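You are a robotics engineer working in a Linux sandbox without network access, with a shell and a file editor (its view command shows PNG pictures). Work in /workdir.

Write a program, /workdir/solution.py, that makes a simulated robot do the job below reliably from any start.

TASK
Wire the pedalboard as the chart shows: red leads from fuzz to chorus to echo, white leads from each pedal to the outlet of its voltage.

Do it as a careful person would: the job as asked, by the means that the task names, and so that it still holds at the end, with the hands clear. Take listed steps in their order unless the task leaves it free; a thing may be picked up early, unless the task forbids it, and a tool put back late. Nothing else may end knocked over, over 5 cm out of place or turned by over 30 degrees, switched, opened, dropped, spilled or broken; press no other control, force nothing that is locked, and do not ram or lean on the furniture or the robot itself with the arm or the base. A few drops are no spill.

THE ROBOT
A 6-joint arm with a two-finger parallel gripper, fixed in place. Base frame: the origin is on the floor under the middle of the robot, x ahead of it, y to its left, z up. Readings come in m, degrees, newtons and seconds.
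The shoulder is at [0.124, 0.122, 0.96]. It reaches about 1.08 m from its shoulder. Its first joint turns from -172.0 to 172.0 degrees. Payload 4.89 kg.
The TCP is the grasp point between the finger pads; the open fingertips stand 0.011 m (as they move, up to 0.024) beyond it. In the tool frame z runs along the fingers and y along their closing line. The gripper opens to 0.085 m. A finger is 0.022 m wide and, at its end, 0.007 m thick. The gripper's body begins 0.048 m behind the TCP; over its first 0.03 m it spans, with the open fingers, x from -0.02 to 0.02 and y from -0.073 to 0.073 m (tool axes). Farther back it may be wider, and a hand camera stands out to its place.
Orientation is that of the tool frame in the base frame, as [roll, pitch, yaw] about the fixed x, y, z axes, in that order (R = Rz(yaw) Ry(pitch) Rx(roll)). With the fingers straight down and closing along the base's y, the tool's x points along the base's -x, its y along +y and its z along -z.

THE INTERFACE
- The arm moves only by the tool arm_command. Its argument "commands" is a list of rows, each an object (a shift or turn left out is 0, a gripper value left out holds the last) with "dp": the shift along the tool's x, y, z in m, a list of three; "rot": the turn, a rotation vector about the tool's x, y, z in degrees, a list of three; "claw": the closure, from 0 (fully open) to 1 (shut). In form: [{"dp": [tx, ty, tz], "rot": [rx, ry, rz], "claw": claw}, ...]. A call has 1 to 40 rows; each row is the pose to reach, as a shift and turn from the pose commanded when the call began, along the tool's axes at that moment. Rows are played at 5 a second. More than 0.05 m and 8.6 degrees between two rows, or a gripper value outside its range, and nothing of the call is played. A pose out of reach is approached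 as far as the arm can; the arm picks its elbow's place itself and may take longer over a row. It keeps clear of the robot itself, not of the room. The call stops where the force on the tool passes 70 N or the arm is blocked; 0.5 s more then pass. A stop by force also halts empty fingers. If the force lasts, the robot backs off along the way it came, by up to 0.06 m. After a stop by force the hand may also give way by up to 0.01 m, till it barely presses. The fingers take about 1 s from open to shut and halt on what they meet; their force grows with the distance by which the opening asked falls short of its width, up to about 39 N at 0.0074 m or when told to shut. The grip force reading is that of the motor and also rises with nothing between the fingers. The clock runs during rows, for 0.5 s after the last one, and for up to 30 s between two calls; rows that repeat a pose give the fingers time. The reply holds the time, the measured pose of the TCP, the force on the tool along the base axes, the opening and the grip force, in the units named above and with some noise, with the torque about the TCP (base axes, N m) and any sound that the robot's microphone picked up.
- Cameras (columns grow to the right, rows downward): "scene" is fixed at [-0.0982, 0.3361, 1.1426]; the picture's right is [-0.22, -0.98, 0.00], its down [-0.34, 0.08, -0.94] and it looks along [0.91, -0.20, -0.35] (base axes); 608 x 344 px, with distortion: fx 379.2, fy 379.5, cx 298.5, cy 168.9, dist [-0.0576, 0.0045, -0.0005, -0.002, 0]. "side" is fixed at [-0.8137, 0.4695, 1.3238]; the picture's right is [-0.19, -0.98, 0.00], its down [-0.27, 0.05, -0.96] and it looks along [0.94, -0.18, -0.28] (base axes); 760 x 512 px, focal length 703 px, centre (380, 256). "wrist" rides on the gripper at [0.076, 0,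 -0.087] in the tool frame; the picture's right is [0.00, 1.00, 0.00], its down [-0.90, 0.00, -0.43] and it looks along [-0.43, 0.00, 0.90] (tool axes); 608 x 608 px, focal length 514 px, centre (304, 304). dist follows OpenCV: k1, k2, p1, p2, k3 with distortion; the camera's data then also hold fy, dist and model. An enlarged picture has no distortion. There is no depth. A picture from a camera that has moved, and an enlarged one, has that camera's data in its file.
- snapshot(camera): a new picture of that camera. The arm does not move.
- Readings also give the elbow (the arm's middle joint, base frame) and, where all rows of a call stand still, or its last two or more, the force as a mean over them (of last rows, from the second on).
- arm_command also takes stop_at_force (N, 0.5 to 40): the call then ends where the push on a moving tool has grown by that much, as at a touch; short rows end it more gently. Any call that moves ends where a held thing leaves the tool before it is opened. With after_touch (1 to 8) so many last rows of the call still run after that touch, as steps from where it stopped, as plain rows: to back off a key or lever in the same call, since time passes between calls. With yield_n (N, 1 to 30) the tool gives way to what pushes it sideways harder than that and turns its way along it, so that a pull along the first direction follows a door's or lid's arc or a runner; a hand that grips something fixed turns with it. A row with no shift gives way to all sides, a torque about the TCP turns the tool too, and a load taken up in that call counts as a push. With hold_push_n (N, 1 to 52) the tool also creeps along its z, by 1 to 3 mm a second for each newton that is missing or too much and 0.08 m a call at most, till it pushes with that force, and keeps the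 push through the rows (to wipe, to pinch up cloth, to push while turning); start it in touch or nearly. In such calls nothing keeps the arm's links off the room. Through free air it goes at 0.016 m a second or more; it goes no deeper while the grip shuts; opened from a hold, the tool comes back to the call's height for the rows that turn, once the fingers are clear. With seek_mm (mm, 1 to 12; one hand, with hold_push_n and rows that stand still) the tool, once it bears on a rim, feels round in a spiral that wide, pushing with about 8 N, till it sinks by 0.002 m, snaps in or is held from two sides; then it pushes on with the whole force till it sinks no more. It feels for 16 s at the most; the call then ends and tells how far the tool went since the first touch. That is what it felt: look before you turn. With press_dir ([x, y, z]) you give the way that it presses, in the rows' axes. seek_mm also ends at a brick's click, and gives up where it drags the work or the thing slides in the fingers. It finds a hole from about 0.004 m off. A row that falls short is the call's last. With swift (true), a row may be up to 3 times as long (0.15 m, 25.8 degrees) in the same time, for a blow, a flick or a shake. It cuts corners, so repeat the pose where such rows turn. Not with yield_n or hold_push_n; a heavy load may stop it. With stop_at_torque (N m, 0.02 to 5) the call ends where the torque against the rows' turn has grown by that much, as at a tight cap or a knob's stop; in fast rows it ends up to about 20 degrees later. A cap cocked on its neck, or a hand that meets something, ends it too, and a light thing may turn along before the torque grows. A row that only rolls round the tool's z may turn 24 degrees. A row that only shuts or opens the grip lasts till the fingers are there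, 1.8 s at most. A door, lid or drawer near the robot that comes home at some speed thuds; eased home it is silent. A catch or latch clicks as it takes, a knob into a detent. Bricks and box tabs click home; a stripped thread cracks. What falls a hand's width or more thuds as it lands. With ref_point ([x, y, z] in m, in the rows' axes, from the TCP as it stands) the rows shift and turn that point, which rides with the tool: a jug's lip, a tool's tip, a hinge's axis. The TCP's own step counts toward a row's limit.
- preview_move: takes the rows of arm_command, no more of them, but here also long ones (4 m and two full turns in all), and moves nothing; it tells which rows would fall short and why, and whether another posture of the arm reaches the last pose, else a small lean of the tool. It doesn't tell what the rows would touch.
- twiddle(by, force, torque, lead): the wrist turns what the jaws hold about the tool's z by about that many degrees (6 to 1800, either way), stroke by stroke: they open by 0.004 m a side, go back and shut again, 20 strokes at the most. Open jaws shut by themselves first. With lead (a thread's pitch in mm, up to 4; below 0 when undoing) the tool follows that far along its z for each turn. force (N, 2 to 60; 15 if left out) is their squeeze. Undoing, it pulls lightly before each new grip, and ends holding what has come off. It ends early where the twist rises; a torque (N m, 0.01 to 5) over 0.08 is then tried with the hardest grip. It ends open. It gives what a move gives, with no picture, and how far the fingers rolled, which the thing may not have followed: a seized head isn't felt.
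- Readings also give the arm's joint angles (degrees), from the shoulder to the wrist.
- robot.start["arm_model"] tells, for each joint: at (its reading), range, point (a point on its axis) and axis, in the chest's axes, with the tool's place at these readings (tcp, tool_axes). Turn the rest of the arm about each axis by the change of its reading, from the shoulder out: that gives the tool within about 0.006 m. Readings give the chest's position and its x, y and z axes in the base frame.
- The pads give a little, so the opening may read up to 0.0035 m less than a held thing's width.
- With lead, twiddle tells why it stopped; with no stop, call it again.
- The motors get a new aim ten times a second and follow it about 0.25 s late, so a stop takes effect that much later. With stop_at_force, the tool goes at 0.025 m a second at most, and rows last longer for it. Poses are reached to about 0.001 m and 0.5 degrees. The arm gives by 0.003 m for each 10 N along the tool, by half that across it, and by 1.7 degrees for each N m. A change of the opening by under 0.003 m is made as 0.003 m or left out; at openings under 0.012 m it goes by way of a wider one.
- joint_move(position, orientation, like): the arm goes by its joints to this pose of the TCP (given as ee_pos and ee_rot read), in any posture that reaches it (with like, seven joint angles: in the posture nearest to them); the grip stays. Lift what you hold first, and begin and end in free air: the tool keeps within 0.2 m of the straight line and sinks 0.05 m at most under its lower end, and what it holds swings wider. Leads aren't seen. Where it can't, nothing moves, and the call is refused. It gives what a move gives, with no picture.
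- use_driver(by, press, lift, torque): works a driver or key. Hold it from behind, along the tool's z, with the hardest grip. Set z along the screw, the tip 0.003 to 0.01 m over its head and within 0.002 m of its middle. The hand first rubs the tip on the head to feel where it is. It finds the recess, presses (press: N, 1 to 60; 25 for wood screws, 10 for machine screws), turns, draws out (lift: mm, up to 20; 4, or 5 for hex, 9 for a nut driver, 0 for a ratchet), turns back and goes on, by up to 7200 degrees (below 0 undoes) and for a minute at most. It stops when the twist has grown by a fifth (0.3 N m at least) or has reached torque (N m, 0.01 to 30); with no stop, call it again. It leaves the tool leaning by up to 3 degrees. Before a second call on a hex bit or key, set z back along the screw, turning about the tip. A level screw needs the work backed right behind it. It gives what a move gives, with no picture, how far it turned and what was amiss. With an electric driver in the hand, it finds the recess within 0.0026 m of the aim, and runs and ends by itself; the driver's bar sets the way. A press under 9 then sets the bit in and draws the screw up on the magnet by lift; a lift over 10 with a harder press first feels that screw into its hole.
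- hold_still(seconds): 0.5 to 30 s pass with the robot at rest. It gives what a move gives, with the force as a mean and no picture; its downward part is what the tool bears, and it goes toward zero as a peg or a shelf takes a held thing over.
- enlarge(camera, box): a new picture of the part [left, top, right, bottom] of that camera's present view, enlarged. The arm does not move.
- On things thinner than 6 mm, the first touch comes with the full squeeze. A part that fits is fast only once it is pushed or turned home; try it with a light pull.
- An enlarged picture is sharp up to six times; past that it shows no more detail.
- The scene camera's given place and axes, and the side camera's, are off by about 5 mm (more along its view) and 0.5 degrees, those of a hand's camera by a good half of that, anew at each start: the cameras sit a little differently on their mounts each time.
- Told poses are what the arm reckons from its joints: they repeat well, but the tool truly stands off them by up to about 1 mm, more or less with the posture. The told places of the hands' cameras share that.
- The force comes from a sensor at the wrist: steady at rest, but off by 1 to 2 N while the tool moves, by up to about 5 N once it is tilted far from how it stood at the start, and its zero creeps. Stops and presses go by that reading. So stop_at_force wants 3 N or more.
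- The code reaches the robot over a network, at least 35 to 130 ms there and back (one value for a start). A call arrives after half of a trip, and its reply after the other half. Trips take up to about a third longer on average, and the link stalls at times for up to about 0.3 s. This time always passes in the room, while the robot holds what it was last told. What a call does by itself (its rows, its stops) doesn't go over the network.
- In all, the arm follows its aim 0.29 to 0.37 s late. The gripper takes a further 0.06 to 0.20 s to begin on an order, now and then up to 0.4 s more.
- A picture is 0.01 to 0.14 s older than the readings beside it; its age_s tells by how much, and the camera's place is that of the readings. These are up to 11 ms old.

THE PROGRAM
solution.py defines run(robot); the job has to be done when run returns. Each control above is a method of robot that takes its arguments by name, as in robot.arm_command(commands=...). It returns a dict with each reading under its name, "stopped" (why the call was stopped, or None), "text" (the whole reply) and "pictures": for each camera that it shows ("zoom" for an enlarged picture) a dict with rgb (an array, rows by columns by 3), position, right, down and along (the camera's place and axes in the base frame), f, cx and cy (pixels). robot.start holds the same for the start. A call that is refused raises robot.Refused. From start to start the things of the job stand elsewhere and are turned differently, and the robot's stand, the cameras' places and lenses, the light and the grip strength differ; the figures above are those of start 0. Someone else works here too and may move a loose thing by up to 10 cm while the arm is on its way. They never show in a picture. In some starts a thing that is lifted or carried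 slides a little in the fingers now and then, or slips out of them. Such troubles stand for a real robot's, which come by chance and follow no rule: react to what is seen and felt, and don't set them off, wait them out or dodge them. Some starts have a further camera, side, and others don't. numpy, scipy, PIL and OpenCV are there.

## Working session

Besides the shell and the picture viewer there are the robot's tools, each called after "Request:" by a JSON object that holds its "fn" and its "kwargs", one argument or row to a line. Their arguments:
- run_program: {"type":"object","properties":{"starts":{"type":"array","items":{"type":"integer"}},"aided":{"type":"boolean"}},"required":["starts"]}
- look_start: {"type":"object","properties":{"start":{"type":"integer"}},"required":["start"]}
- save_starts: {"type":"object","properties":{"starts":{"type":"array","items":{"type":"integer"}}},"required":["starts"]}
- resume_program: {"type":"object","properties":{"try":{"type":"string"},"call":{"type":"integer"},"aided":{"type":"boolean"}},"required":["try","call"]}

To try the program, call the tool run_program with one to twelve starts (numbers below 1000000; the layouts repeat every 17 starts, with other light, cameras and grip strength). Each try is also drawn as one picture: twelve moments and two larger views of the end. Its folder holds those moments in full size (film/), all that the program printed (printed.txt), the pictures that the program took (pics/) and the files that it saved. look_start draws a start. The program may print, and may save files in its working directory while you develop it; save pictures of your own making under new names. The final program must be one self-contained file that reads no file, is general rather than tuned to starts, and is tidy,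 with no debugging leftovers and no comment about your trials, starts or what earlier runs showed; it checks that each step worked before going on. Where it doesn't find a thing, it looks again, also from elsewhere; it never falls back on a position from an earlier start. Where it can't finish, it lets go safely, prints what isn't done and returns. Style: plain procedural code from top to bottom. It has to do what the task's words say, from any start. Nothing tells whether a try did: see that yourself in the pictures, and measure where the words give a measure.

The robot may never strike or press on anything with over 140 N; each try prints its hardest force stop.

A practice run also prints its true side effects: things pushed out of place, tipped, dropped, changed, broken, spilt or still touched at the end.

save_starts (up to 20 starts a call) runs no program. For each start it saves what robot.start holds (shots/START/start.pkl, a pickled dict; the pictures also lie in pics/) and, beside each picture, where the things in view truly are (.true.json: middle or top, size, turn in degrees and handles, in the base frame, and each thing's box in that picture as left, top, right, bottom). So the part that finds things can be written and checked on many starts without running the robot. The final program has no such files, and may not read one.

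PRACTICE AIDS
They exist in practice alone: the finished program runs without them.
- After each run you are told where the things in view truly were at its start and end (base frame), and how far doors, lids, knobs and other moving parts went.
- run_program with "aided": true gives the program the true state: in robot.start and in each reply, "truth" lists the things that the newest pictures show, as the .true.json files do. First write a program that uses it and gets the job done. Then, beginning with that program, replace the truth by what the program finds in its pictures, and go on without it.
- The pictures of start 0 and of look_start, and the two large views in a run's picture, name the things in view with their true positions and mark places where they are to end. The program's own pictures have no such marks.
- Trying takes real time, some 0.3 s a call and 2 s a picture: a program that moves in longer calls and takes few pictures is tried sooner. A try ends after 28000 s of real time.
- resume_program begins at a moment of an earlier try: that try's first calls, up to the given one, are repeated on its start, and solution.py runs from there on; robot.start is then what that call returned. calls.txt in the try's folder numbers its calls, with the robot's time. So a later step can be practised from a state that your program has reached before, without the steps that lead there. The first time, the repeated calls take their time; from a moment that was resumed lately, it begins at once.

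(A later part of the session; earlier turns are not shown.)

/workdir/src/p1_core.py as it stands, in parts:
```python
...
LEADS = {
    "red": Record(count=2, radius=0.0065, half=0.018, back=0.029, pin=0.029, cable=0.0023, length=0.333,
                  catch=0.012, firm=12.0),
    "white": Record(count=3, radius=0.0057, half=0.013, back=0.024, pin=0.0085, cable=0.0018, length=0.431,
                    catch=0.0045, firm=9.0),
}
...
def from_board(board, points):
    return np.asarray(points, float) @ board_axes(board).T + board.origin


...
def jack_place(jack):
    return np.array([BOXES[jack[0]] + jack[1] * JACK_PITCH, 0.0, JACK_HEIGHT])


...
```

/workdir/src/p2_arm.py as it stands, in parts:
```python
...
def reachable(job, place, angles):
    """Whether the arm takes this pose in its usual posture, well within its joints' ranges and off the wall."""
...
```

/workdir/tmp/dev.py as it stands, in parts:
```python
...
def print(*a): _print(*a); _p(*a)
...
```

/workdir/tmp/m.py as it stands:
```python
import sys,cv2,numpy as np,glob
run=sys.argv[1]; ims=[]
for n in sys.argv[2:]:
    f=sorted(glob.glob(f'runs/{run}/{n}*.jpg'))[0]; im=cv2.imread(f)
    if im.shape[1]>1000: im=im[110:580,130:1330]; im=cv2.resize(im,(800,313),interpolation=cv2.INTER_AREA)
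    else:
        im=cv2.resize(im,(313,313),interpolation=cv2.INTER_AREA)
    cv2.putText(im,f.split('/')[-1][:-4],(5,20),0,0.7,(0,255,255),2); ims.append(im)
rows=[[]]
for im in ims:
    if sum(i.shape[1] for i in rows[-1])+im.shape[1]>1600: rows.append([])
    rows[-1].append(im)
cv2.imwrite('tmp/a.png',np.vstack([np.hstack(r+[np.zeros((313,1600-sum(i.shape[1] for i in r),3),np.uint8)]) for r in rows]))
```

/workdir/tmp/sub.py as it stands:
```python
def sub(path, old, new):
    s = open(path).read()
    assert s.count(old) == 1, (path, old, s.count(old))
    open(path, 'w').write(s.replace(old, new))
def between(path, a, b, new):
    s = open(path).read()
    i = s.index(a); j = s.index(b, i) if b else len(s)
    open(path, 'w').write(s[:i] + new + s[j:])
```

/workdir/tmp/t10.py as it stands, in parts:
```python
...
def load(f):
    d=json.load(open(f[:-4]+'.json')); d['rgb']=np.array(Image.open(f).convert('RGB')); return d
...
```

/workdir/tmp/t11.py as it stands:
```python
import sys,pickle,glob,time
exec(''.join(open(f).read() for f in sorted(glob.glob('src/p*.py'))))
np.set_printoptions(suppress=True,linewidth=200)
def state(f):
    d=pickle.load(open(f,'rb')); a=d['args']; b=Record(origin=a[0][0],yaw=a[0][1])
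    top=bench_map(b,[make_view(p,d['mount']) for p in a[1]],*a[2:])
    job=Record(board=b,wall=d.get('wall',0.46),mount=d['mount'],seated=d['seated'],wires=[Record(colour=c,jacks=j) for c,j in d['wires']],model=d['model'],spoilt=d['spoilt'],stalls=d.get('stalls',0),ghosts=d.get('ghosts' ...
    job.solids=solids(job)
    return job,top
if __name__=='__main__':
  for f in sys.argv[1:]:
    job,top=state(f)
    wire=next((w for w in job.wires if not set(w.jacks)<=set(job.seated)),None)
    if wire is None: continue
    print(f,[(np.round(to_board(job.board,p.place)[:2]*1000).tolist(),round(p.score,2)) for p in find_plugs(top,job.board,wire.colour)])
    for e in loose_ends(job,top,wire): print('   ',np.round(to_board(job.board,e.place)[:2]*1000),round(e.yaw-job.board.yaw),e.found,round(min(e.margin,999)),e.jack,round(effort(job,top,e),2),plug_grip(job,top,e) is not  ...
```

View /workdir/tmp/a.png

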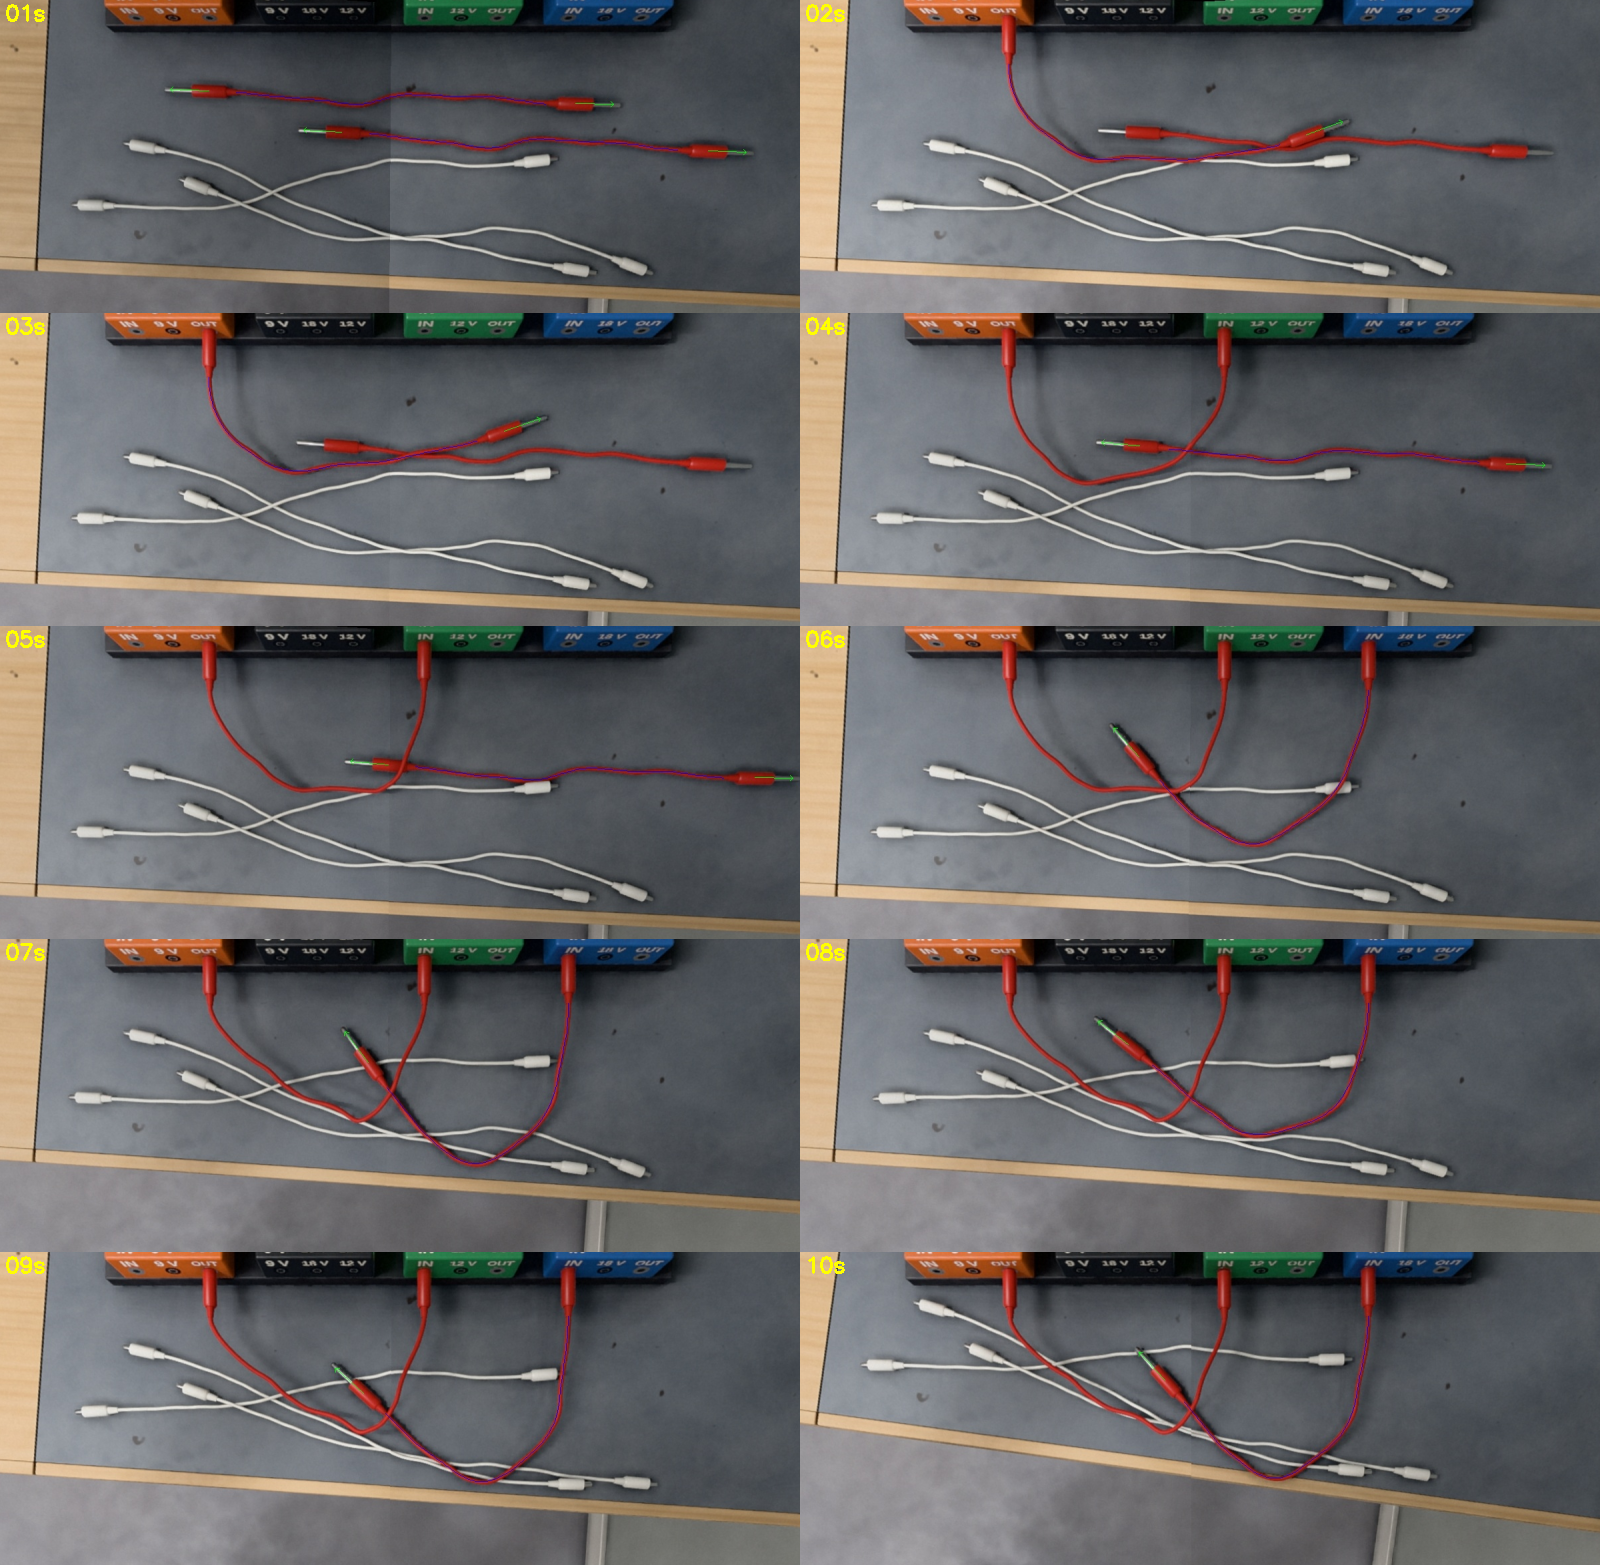

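```bash
cd /workdir && cut -c1-130 runs/017_start27/printed.txt | head -70; python3 tmp/m.py 017_start27 01s 02s 03s 04s 05s 06s 07s 08s 09s 10s; grep -n -A28 'round 12 ' runs/017_start26/moves.txt | cut -c1-200
```

```text
1 PLUG 28 -64 -104 > chorus -1 m 101
     73.4 6 -82 81 w 0.0129 [] in row 17: the force on the tool changed b
the lead was held back or lost on the way
  board [ 0.6 -1.4] 0.25
2 SHIFT red 3 -57 -102
   w 13 bare 2 -60 [-55.   0.  10.] > 46 -78 -25
     116.5 8 -109 98 w 0.0129 [] in row 12: the force on the tool changed b
the lead was held back or lost on the way
  board [ 1.3 -2.4] 0.59
3 PLUG 257 -61 -81 > chorus -1 m 156
4 PLUG -169 -95 35 > fuzz 1 m 127
     241.3 -179 -17 60 w 0.0129 [] in row 4: the force on the tool changed by
    at -0.2 [-2.1 -0.3] NO SNAP Fmax 16
  board [-2.2  4.7] -1.06
5 PRESS ('fuzz', 1) 0.008676245848637826
  gaps [7.4, 9.1, 8.7, 8.8]
6 SHIFT red -23 -92 -89
   w 13  -23 -92 [-43.   0.   0.] > -15 -175 -43
7 PLUG -23 -173 -103 > echo -1 m 118
     358.0 -38 -156 153 w 0.0122 [] in row 10: the force on the tool changed b
the lead was held back or lost on the way
8 PLUG -56 -172 -143 > chorus 1 m 57 tilt 7.2 z 9
     409.0 -39 -151 165 w 0.0129 [] in row 13: the force on the tool changed b
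the lead was held back or lost on the way
  board [ 0.6 -1.3] 0.29
9 SHIFT red -332 26 67
   w 13 bare -334 22 [113.   0. -10.] > -301 -78 113
     448.3 -324 17 49 w 0.0129 [] in row 2: the force on the tool changed by
the lead was held back or lost on the way
     449.8 -324 19 45 w 0.0129 [] in row 5: the force on the tool changed by
  board [ 1.  -1.6] 0.37
10 SHIFT red -322 45 51
   w 13 bare -324 42 [ 98.   0. -10.] > -302 -78 98
     488.9 -302 -77 79 w 0.0129 [] in row 3: the force on the tool changed by
11 SHIFT red -57 -149 -142
   w 13  -57 -149 [84.  0.  0.] > 30 -175 130
12 PLUG 28 -180 -93 > chorus 1 m 2
the plug is not where it seemed to be
14 SHIFT red -193 -100 109
   w 13  -193 -100 [-24.   0.   0.] > -165 -162 -39
the plug is not where it seemed to be
the plug is not where it seemed to be
17 SHIFT red -171 -165 135
   w 13  -171 -165 [1. 0. 0.] > -90 -175 -44
18 SHIFT red -152 -206 151
   w 13 bare -152 -206 [18.  0.  0.] > -195 -100 -57
19 PLUG -186 -100 108 > echo -1 m 125
20 PLUG -291 -51 81 > supply 0 m 139
21 SHIFT white 167 -160 -130
   w 11  162 -156 [-83.   0.   0.] > 144 -174 -53
22 PLUG 150 -175 -112 > echo 0 m 117
     993.6 214 -20 61 w 0.0112 ['h: [0.0054, 0.0055, -0.0007]', 'heard: snap'] in row 10: it sank and bears again, or is 
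23 PLUG -223 -123 86 > supply 1 m 148
24 PLUG 273 -168 -110 > chorus 0 m 134
25 PLUG -374 -205 85 > fuzz 0 m 133
     1171.1 -213 -24 61 w 0.0112 [] in row 10: the force on the tool changed b
     1184.5 -212 -16 62 w 0.0112 ['ch: [0.0051, 0.0042, 0.0002]', 'heard: snap'] in row 10: it sank and bears again, or is 
26 PLUG 123 -252 -101 > supply -1 m 136
  gaps [0.6, 0.1, 0.8, -0.1, 0.1, -2.6, -0.3, -0.6, -1.3, -0.7]
The pedalboard is wired.
321:--- round 12 t=622.3
322-  gaps [0.2, 0.9, -0.2]
323-  ends [('chorus', 1), ('echo', -1)] [([54, -77], -13, True, 145)]
324-628.1 [ 62.9 -38.8 168.7] [43.4 -7.7  0. ] F[-0.  -0.5 -0.3] w0.0399 [] 
325-12 SHIFT red 51 -83 -14
326-   w 13  50 -89 [43.  0.  0.] > 114 -138 -32
327-630.7 [ 50.  -88.8  98.9] [42.9 -0.3  0. ] F[ 0.6 -0.1 -0.4] w0.0267 [] 
328-634.3 [ 50.1 -89.1  32.6] [43.4  0.2  0.2] F[ 0.2 -0.8  0.8] w0.0267 [] 
329-636.0 [ 50.  -89.1  26.9] [42.9 -0.2 -0.3] F[-0.2 -0.7  0.8] w0.0267 [] stopped in row 6: the force on the tool changed by as much as was aske
330-636.9 [ 50.2 -88.5  27. ] [42.9  0.2  0.3] F[-0.2 -1.2  0.3] w0.0267 [] 
331-638.1 [ 59.7 -81.5  30.3] [42.9  2.7 -1.3] F[-2.  -1.1  1.1] w0.0069 ['heard: rip'] stopped in row 1: the force on the tool passed its limit at 97 N (the 
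332-     638.1 60 -82 30 w 0.0069 ['heard: rip'] in row 1: the force on the tool passed its
333-the fingers do not hold what they should
334-639.2 [ 60.2 -81.   28.9] [42.9  2.7 -1.3] F[-1.7 -0.7  1.2] w0.0069 [] stopped in row 1: the force on the tool changed by as much as was aske
335-640.7 [ 60.7 -81.1  28.4] [42.9  2.8 -1.3] F[-0.8 -1.7  0.8] w0.0177 [] 
336-643.5 [ 61.8 -81.2  78.4] [42.9  2.7 -1.4] F[ 0.7 -1.6 -2.9] w0.0177 [] 
337-644.6 [ 61.3 -81.  149.6] [42.9  2.8 -1.3] F[ 0.6 -0.1 -0.7] w0.0177 [] 
338-648.0 [ -13.  -177.   497.3] [ 56.6 -10.2   7.5] F[ 0.1 -0.3 -0.7] w0.0852 [] 
339-650.0 [  12.6 -178.7  497.1] [ 56.5 -10.   -7.4] F[-0.2  0.3 -1.8] w0.0852 [] 
340-  board [ 1.9 -0. ] 0.19
341---- round 13 t=650.0
342-  gaps [0.3, 1.1, -0.1]
343-  ends [('chorus', 1), ('echo', -1)] [([8, -345], 126, False, 999)]
344-13 SHIFT red 8 -345 126
345-   w 5 bare 61 -306 [3. 0. 0.] > 111 -168 -27
346-656.1 [  62.4 -306.6   98.6] [ 3.1  0.1 -0.1] F[ 1.  -0.2 -0.3] w0.0183 [] 
347-659.8 [  61.7 -306.    32.2] [ 3.1  0.1 -0.1] F[ 0.7 -0.2 -0.3] w0.0183 [] 
348-661.9 [  60.7 -305.9   19.1] [ 2.8 -0.1 -0. ] F[ 0.6 -0.6 -0.1] w0.0183 [] 
349-the fingers did not come down on the bare bench
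```

View /workdir/tmp/a.png

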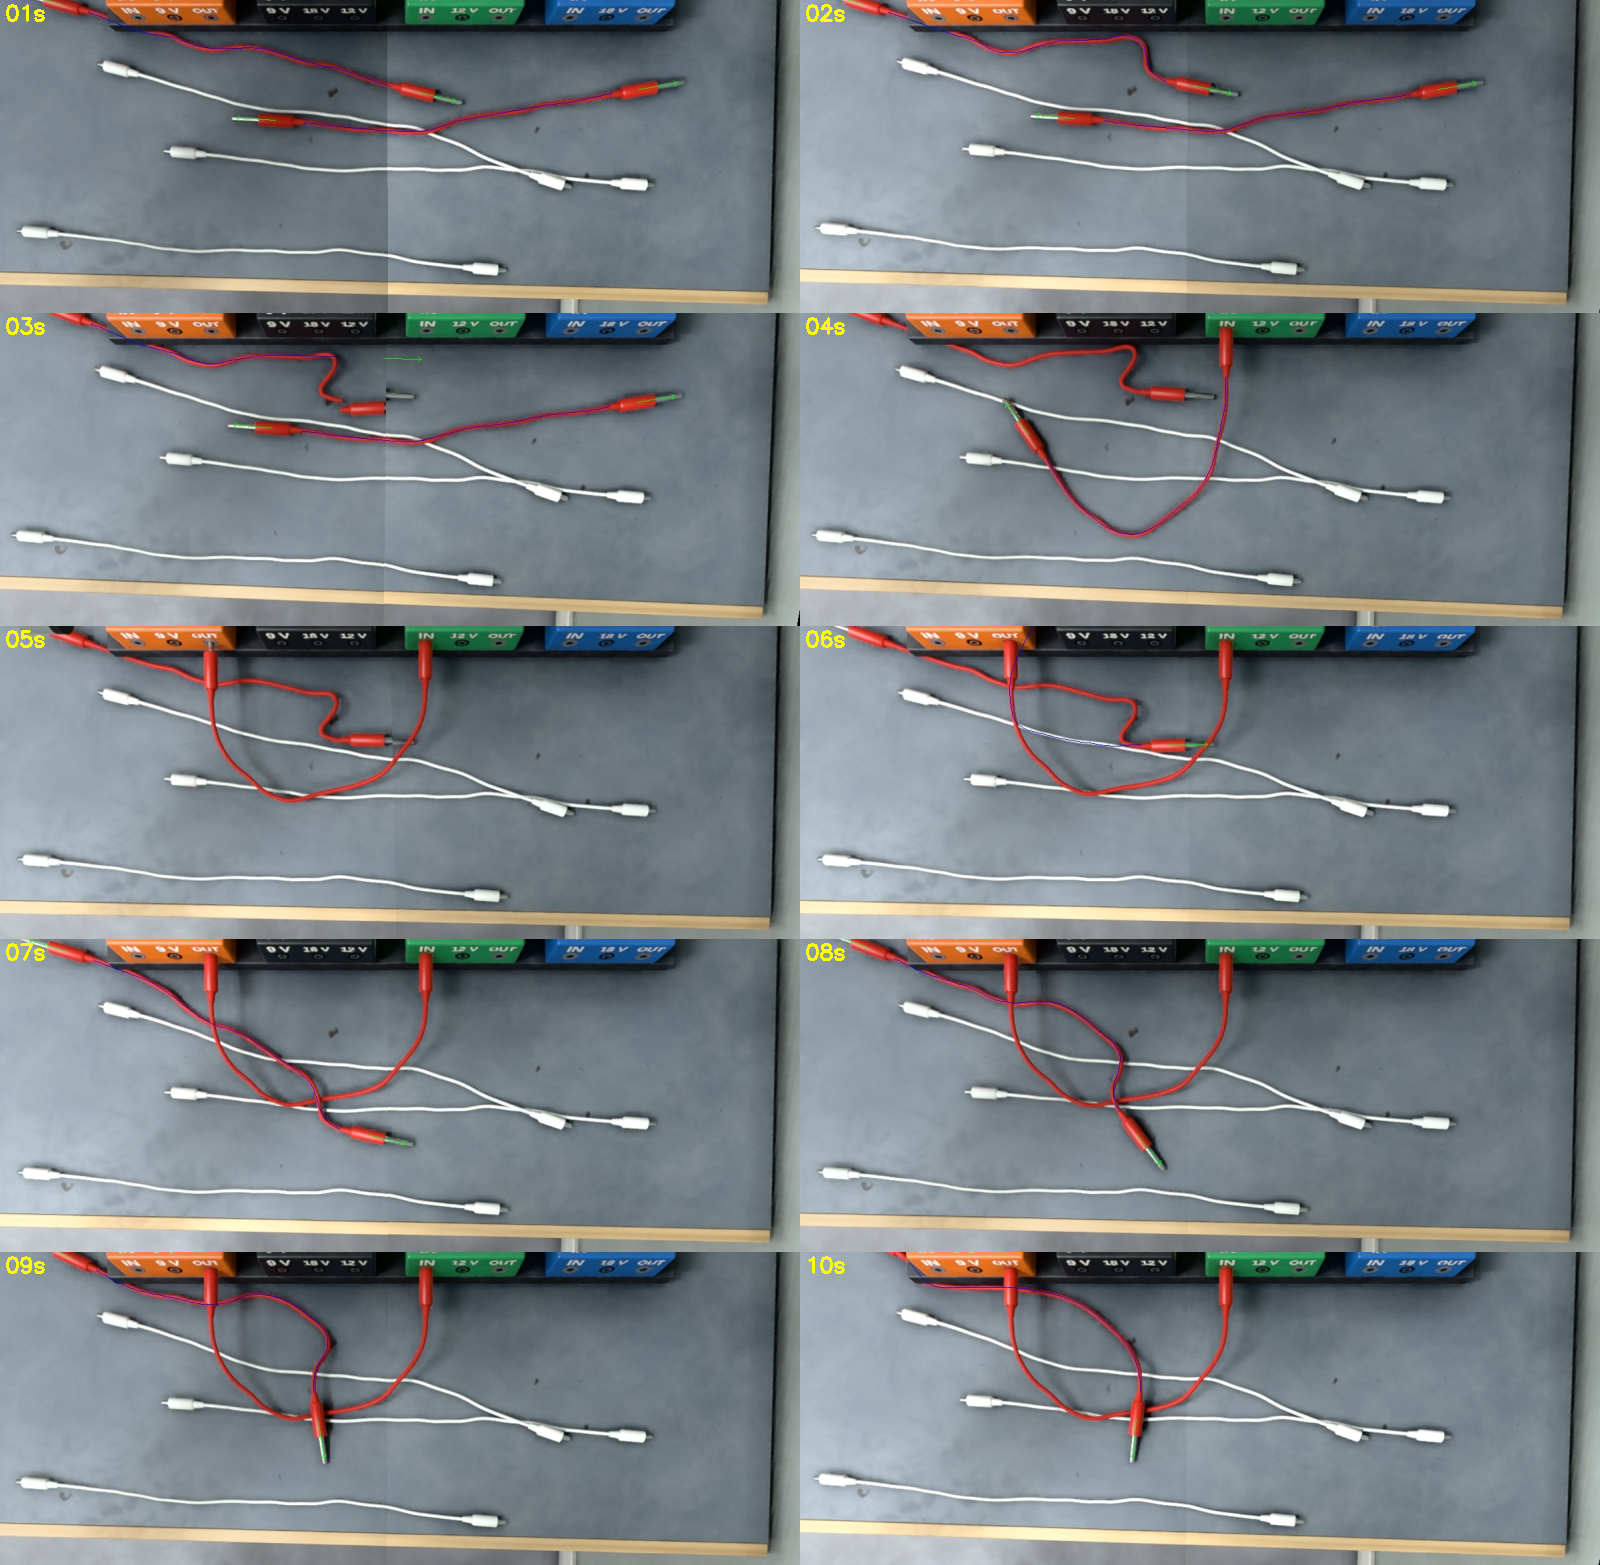

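```bash
cd /workdir && ls runs/017_start27/pics | head -20; ls runs/017_start27/film; python3 - <<'E'
import cv2,numpy as np,glob
a=cv2.imread('runs/017_start27/01s.jpg')[60:260,100:500]
b=cv2.imread('runs/017_start27/06s.jpg')[60:260,100:500]
c=cv2.imread('runs/017_start27/09s.jpg')[60:260,100:500]
d=cv2.imread('runs/017_start27/11s.jpg')[60:260,100:500]
im=np.vstack([np.hstack([a,b]),np.hstack([c,d])])
cv2.imwrite('tmp/a.png',cv2.resize(im,None,fx=2,fy=2,interpolation=cv2.INTER_CUBIC))
E
```

```text
000_scene.json
000_scene.png
000_side.json
000_side.png
000_wrist.json
000_wrist.png
001_scene.json
001_scene.png
003_wrist.json
003_wrist.png
006_wrist.json
006_wrist.png
008_wrist.json
008_wrist.png
011_wrist.json
011_wrist.png
014_wrist.json
014_wrist.png
018_wrist.json
018_wrist.png
00_0s.png
01_34s.png
02_80s.png
03_142s.png
04_211s.png
05_294s.png
06_421s.png
07_584s.png
08_763s.png
09_959s.png
10_1134s.png
11_1287s.png
```

View /workdir/tmp/a.png

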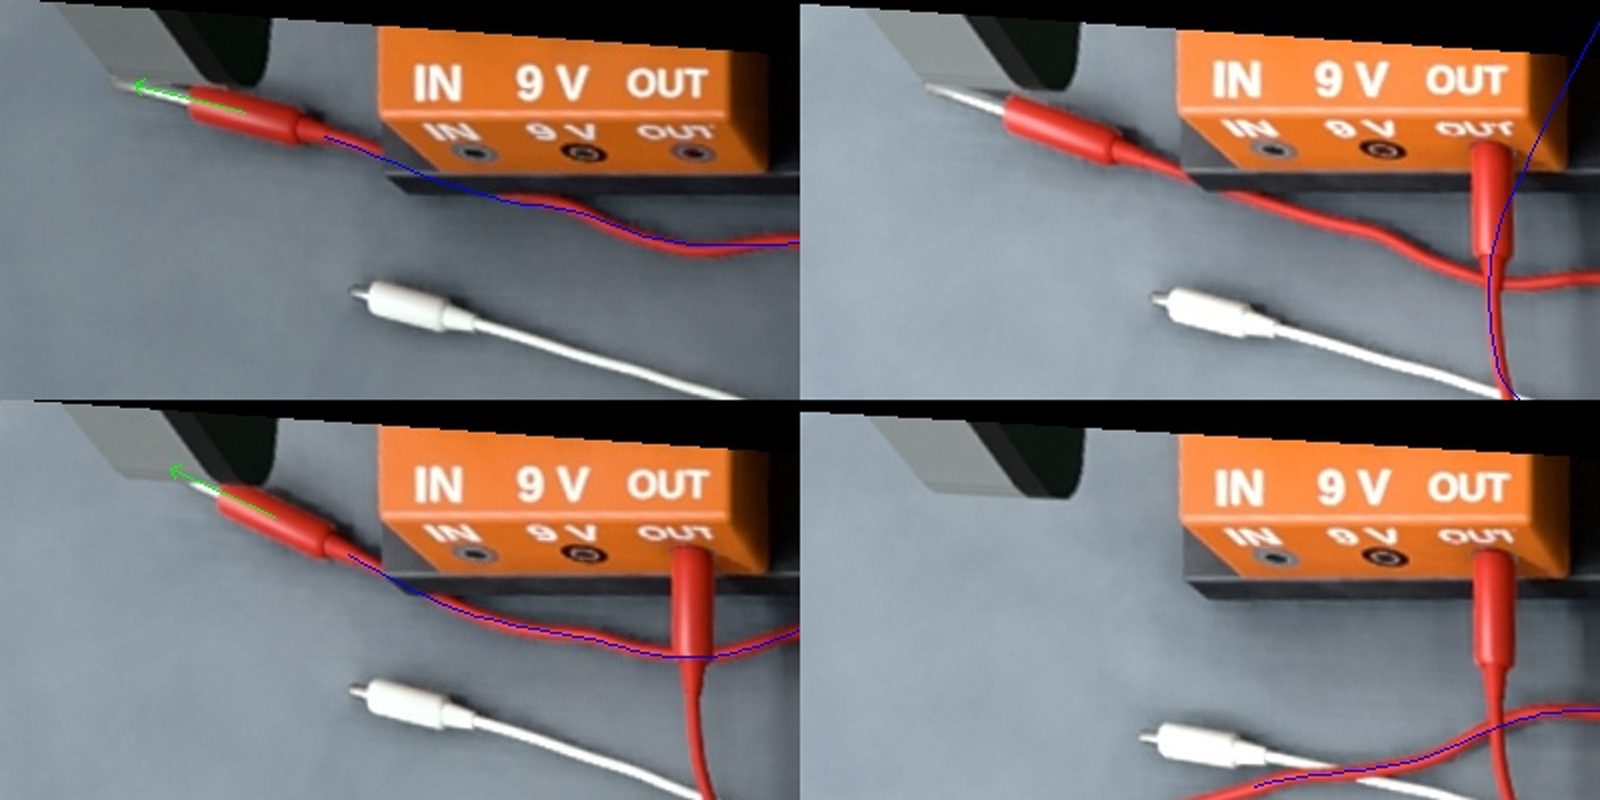

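```bash
cd /workdir && ls shots/10/pics; python3 - <<'E'
import cv2,numpy as np,glob,json
ims=[]
for f in ['shots/10/pics/*scene.png','runs/017_start27/pics/000_scene.png','runs/017_start27/pics/003_wrist.png','runs/017_start27/pics/018_wrist.png']:
    im=cv2.imread(sorted(glob.glob(f))[0]); s=800/im.shape[1]; im=cv2.resize(im,None,fx=s,fy=s,interpolation=cv2.INTER_CUBIC); ims.append(im)
cv2.imwrite('tmp/a.png',np.vstack([np.hstack(ims[:2]),np.hstack(ims[2:])]))
for k in range(17):
    f=sorted(glob.glob(f'shots/{k}/pics/*scene.true.json'))[0]; t=json.load(open(f))
    if k==10: print(json.dumps(t)[:2500])
E
```

```text
000_scene.json
000_scene.png
000_scene.true.json
000_side.json
000_side.png
000_side.true.json
000_wrist.json
000_wrist.png
000_wrist.true.json
{"time_s": 0.0, "things": [{"name": "patch lead", "centre": [0.704, 0.321, 0.743], "corners": [[0.793, 0.182, 0.747], [0.793, 0.182, 0.747], [0.615, 0.46, 0.746], [0.615, 0.46, 0.746]], "top_z": 0.747, "box": [238, 183, 308, 204]}, {"name": "patch plug", "centre": [0.595, 0.49, 0.748], "size": [0.013, 0.013, 0.076], "yaw": -55.0, "tilt": 94, "foot_top_z": [0.739, 0.757], "box": [220, 203, 238, 209]}, {"name": "patch plug", "centre": [0.812, 0.152, 0.746], "size": [0.013, 0.013, 0.076], "yaw": 35.0, "tilt": 90, "foot_top_z": [0.74, 0.753], "box": [307, 178, 322, 184]}, {"name": "patch lead", "centre": [0.819, 0.112, 0.744], "corners": [[0.697, 0.221, 0.747], [0.954, 0.017, 0.747], [0.954, 0.017, 0.747], [0.697, 0.221, 0.747]], "top_z": 0.747, "box": [300, 167, 341, 193]}, {"name": "patch plug", "centre": [0.672, 0.247, 0.746], "size": [0.013, 0.013, 0.076], "yaw": 43.0, "tilt": 90, "foot_top_z": [0.738, 0.755], "box": [287, 192, 301, 199]}, {"name": "patch plug", "centre": [0.984, -0.004, 0.746], "size": [0.013,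 0.013, 0.076], "yaw": -124.0, "tilt": 90, "foot_top_z": [0.738, 0.755]}, {"name": "power lead", "centre": [0.725, 0.198, 0.742], "corners": [[0.834, 0.014, 0.746], [0.834, 0.014, 0.746], [0.606, 0.377, 0.746], [0.606, 0.377, 0.746]], "top_z": 0.746, "box": [261, 177, 347, 204]}, {"name": "power plug", "centre": [0.596, 0.395, 0.746], "size": [0.011, 0.011, 0.046], "yaw": -148.0, "tilt": 90, "foot_top_z": [0.74, 0.751], "box": [250, 203, 261, 208]}, {"name": "power plug", "centre": [0.844, -0.004, 0.746], "size": [0.011, 0.011, 0.046], "yaw": 30.0, "tilt": 90, "foot_top_z": [0.74, 0.752]}, {"name": "power lead", "centre": [0.745, 0.109, 0.742], "corners": [[0.89, -0.05, 0.746], [0.89, -0.05, 0.746], [0.6, 0.267, 0.746], [0.6, 0.267, 0.746]], "top_z": 0.746, "box": [292, 172, 359, 203]}, {"name": "power plug", "centre": [0.586, 0.283, 0.746], "size": [0.011, 0.011, 0.046], "yaw": -137.0, "tilt": 90, "foot_top_z": [0.74, 0.751], "box": [281, 203, 292, 208]}, {"name": "power plug", "centre": [0.904, -0.065, 0.746], "size": [0.011, 0.011, 0.046], "yaw": -137.0, "tilt": 90, "foot_top_z": [0.74, 0.751]}, {"name": "power lead", "centre": [0.573, 0.153, 0.742], "corners": [[0.716, -0.008, 0.746], [0.716, -0.008, 0.746], [0.43, 0.313, 0.746], [0.43, 0.313, 0.746]], "top_z": 0.746, "box": [280, 189, 357, 226]}, {"name": "power plug", "centre": [0.416, 0.328, 0.746], "size": [0.011, 0.011, 0.046], "yaw": -138.0, "tilt": 90, "foot_top_z": [0.74, 0.751], "box": [
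```

View /workdir/tmp/a.png

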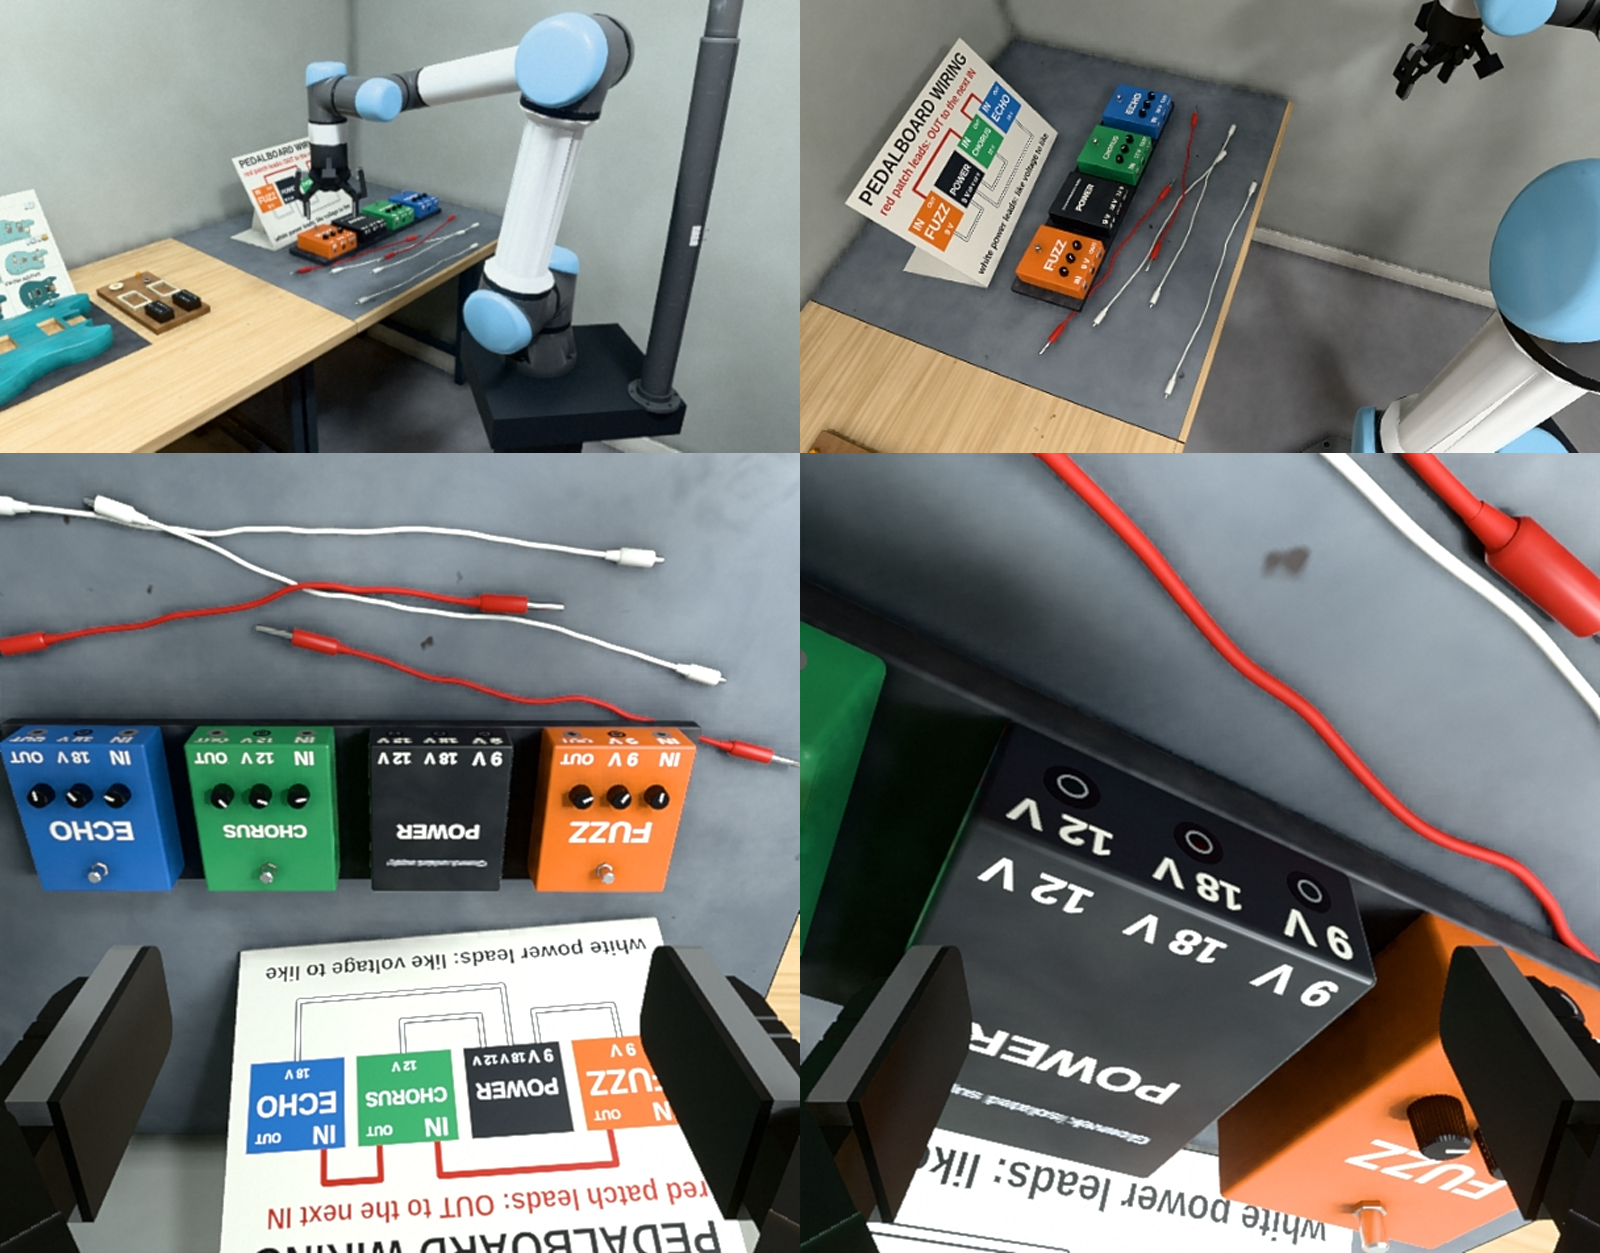

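```bash
cd /workdir && cat > tmp/t19.py <<'E'
exec(open('tmp/t11.py').read().split("if __name__")[0])
for run in ['017_start25','017_start26','017_start27','017_start28','017_start36','017_start40','012_start21','012_start22','012_start24','012_start37','011_start17','011_start18','011_start29']:
    job,top=state(f'runs/{run}/01s.pkl'); b=job.board
    out=[]
    for x in (-0.33,-0.15,0,0.15,0.3):
        r=[]
        for pitch in (3,19,35):
            hs=[h for h in np.arange(0.1,0.61,0.025) if reachable(job,from_board(b,[x,-0.11,h]),(b.yaw,pitch,0))]
            r.append(int(100*max(hs)) if hs else 0)
        out.append(r)
    print(run,b.origin[:2].round(2),round(b.yaw),round(job.wall,2),out)
print(job.model['range'])
E
python3 tmp/t19.py; grep -n -A22 'round 9 ' runs/017_start27/moves.txt | cut -c1-150; grep -n -A18 'round 10 ' runs/017_start27/moves.txt | cut -c1-150
```

```text
017_start25 [0.82 0.08] 43 0.4 [[59, 59, 59], [59, 59, 59], [54, 59, 59], [42, 49, 57], [15, 27, 37]]
017_start26 [0.8  0.32] 43 0.4 [[59, 59, 59], [57, 59, 59], [52, 59, 59], [44, 54, 59], [27, 39, 49]]
017_start27 [0.83 0.23] 46 0.4 [[59, 59, 59], [59, 59, 59], [52, 59, 59], [39, 49, 57], [12, 27, 39]]
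017_start28 [0.76 0.28] 48 0.4 [[59, 59, 59], [59, 59, 59], [57, 59, 59], [47, 57, 59], [32, 42, 49]]
017_start36 [0.62 0.16] 43 0.4 [[59, 59, 59], [59, 59, 59], [59, 59, 59], [59, 59, 59], [54, 59, 59]]
017_start40 [0.83 0.28] 41 0.4 [[57, 59, 59], [57, 59, 59], [52, 59, 59], [42, 52, 59], [24, 37, 49]]
012_start21 [0.8  0.25] 41 0.46 [[59, 59, 59], [59, 59, 59], [54, 59, 59], [47, 54, 59], [29, 39, 49]]
012_start22 [0.58 0.23] 51 0.46 [[59, 59, 59], [59, 59, 59], [59, 59, 59], [59, 59, 59], [54, 59, 59]]
012_start24 [0.69 0.12] 44 0.46 [[59, 59, 59], [59, 59, 59], [59, 59, 59], [57, 59, 59], [42, 49, 57]]
012_start37 [0.79 0.23] 45 0.46 [[59, 59, 59], [59, 59, 59], [57, 59, 59], [47, 54, 59], [27, 37, 47]]
011_start17 [0.78 0.24] 42 0.46 [[59, 59, 59], [59, 59, 59], [57, 59, 59], [47, 57, 59], [32, 42, 52]]
011_start18 [0.8  0.29] 50 0.46 [[59, 59, 59], [59, 59, 59], [52, 59, 59], [42, 49, 59], [17, 32, 42]]
011_start29 [0.66 0.21] 49 0.46 [[59, 59, 59], [59, 59, 59], [59, 59, 59], [59, 59, 59], [47, 52, 59]]
[[-170.0, 170.0], [-95.0, 112.0], [0.0, 0.0], [2.0, 164.0], [-66.0, 273.0], [-170.0, 170.0], [-175.0, 175.0]]
218:--- round 9 t=429.4
219-  gaps [-1.7, -0.3]
220-  ends [('chorus', 1), ('echo', -1)] [([-333, 26], 65, True, 72), ([-75, -144], -171, True, 72)]
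221-435.3 [-368.    40.8  168. ] [111.6  -8.2   0.1] F[-0.7  0.4 -0.5] w0.0401 [] 
222-9 SHIFT red -332 26 67
223-   w 13 bare -334 22 [113.   0. -10.] > -301 -78 113
224-437.9 [-334.4   22.2  102.5] [112.9   0.1 -10. ] F[-0.9  0.1  0.3] w0.0272 [] 
225-441.4 [-333.7   22.6   35. ] [112.9   0.1 -10. ] F[-0.9 -0.   0.2] w0.0272 [] 
226-443.3 [-333.5   22.1   26.8] [112.9   0.1  -9.9] F[-1.4 -0.5  0.2] w0.0272 [] stopped in row 7: the force on the tool changed by as much as was as
227-444.2 [-333.4   22.1   27.5] [113.4   0.1  -9.9] F[-0.8 -0.5 -0.7] w0.0272 [] 
228-446.1 [-333.4   22.    27.6] [113.4   0.1  -9.9] F[-0.8 -1.2 -0.6] w0.0129 [] 
229-   bench -0.4 width 0.0129 40.1
230-448.3 [-324.4   16.7   48.9] [113.    0.9  -9.7] F[-3.5 -0.1 -5.3] w0.0129 [] stopped in row 2: the force on the tool changed by as much as was as
231-     448.3 -324 17 49 w 0.0129 [] in row 2: the force on the tool changed by
232-the lead was held back or lost on the way
233-449.8 [-324.3   18.7   44.7] [113.2   0.1 -10.4] F[-3.4  0.8  0.1] w0.0129 [] stopped in row 5: the force on the tool changed by as much as was as
234-     449.8 -324 19 45 w 0.0129 [] in row 5: the force on the tool changed by
235-451.2 [-323.8   18.1   43.2] [113.2  -0.2 -10. ] F[-0.8  0.4 -0.4] w0.0245 [] 
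236-453.9 [-323.7   17.2   92.9] [113.2  -0.2 -10. ] F[-0.6  0.  -0.6] w0.0245 [] 
237-454.9 [-323.4   17.2  149.6] [113.2  -0.2 -10. ] F[-0.6  0.1 -0.9] w0.0245 [] 
238-458.8 [ -11.8 -179.1  495.4] [ 46.6 -10.1   7.5] F[-0.  -1.   0.7] w0.0853 [] 
239-460.7 [  13.  -177.9  497.2] [46.5 -9.8 -7.4] F[-0.6 -0.1 -0.5] w0.0853 [] 
240-  board [ 1.  -1.6] 0.37
241:--- round 10 t=460.7
242-  gaps [-1.4, -0.3]
243-  ends [('chorus', 1), ('echo', -1)] [([-56, -143], 174, True, 43), ([-319, 44], 50, True, 43)]
244-466.4 [-348.2   68.7  168.5] [96.9 -8.   0. ] F[-0.1  0.7 -0.4] w0.0405 [] 
245-10 SHIFT red -322 45 51
246-   w 13 bare -324 42 [ 98.   0. -10.] > -302 -78 98
247-469.0 [-324.    42.4  102.4] [ 97.9  -0.1 -10. ] F[-1.2 -0.2 -0.6] w0.0275 [] 
248-472.5 [-323.8   42.2   35.2] [98.4 -0.1 -9.9] F[-0.7 -0.1  0.4] w0.0275 [] 
249-474.6 [-323.6   42.    26.8] [ 97.8   0.3 -10.1] F[-0.9 -0.2  0.2] w0.0275 [] stopped in row 7: the force on the tool changed by as much as was as
250-475.4 [-323.9   43.1   27.7] [98.4 -0.1 -9.9] F[-0.5  0.5 -0.5] w0.0275 [] 
251-477.3 [-323.9   43.    27.7] [98.4 -0.1 -9.9] F[-0.7  0.2 -0.6] w0.0122 [] 
252-   bench -0.4 width 0.0122 40.1
253-487.6 [-303.1  -78.    82.6] [98.2  0.  -0.4] F[-0.5 -0.6  2.4] w0.0129 [] 
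254-488.9 [-302.4  -77.4   78.9] [98.2  0.1 -0.5] F[-0.8  1.   2.9] w0.0129 [] stopped in row 3: the force on the tool changed by as much as was aske
255-     488.9 -302 -77 79 w 0.0129 [] in row 3: the force on the tool changed by
256-490.2 [-303.   -78.7   78.1] [98.2 -0.   0.2] F[-0.5  0.2  0.2] w0.0245 [] 
257-492.9 [-303.1  -79.   127.7] [98.2 -0.   0.2] F[-0.4 -0.3 -0.1] w0.0245 [] 
258-493.7 [-303.1  -78.9  149.7] [98.2 -0.   0.2] F[-0.1 -0.6 -0.2] w0.0245 [] 
259-497.4 [ -13.8 -180.7  497.1] [47.  -9.8  7.2] F[-0.2 -0.8  0.7] w0.0847 [] 
```

```bash
cd /workdir && rm -rf tmp/src_v3 && cp -r src tmp/src_v3 && cat tmp/sub.py && python3 - <<'E'
exec(open('tmp/sub.py').read())
# --- ends
between('src/p5_look.py','def loose_ends(job, top, wire):','    board, colour = job.board, wire.colour','''def first_jack(wire):
    """The jack to begin with: the right one, if that leaves room to lay the lead out to the left."""
    left, right = sorted(wire.jacks, key=lambda jack: jack_place(jack)[0])
    return right if jack_place(right)[0] - 0.75 * LEADS[wire.colour].length > -STRIP_HALF else left


def loose_ends(job, top, wire):
    """The loose plugs with which this wire might go on.

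    Each has the cable's path from that plug on, and a heading counted in the turns that leave the cable uncurled."""
''')
E
tail -42 src/p5_look.py
```

```text
def sub(path, old, new):
    s = open(path).read()
    assert s.count(old) == 1, (path, old, s.count(old))
    open(path, 'w').write(s.replace(old, new))
def between(path, a, b, new):
    s = open(path).read()
    i = s.index(a); j = s.index(b, i) if b else len(s)
    open(path, 'w').write(s[:i] + new + s[j:])
    steps = np.diff(path, axis=0)
    yaws = np.degrees(np.unwrap(np.arctan2(steps[:, 1], steps[:, 0])))
    return yaws[-1] - yaws[0]


def first_jack(wire):
    """The jack to begin with: the right one, if that leaves room to lay the lead out to the left."""
    left, right = sorted(wire.jacks, key=lambda jack: jack_place(jack)[0])
    return right if jack_place(right)[0] - 0.75 * LEADS[wire.colour].length > -STRIP_HALF else left


def loose_ends(job, top, wire):
    """The loose plugs with which this wire might go on.

    Each has the cable's path from that plug on, and a heading counted in the turns that leave the cable uncurled."""
    board, colour = job.board, wire.colour
    open_wires = [other for other in job.wires if other.colour == colour and not set(other.jacks) <= set(job.seated)]
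    dangling = [seated_plug(board, colour, jack) for other in open_wires for jack in other.jacks if jack in job.seated]
    anchor = next((jack for jack in wire.jacks if jack in job.seated), None)
    ghosts = [from_board(board, jack_place(jack) - [0, out, 0])
              for jack in job.seated if job.seated[jack] == colour for out in (0.005, 0.015, 0.025, 0.035)]
    loose, ends = find_plugs(top, board, colour, ghosts + job.ghosts), []
    for lead in pair_plugs(top, board, colour, dangling, loose, len(open_wires)):
        if lead.plugs[0].jack != anchor:
            continue
        for plug, other, path in ((*lead.plugs, lead.path), (*lead.plugs[::-1], lead.path[::-1])):
            found = plug is not None
            if not found:
                ahead = path[0] - path[min(5, len(path) - 1)]
                yaw = np.degrees(np.arctan2(ahead[1], ahead[0]))
                plug = Record(colour=colour, place=path[0] + 0.05 * heading(yaw), yaw=yaw, jack=None)
            for jack in wire.jacks:
                if jack == anchor or plug.jack:
                    continue
                bend = 180 * np.sign(jack_place(far_jack(wire, jack))[0] - jack_place(jack)[0])
                spare = turning(path) - bend if lead.whole and job.stalls < 3 else 0.0
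                natural = spare if anchor else spare / 2
                turn = natural + wrap(board.yaw - plug.yaw - natural)
                ends.append(Record(colour=colour, place=plug.place, yaw=board.yaw - turn, tilt=0.0, jack=jack,
                                   other=other, found=found, path=path, margin=lead.margin,
                                   winding=abs(turn) + abs(turn - spare)))
    return ends
```

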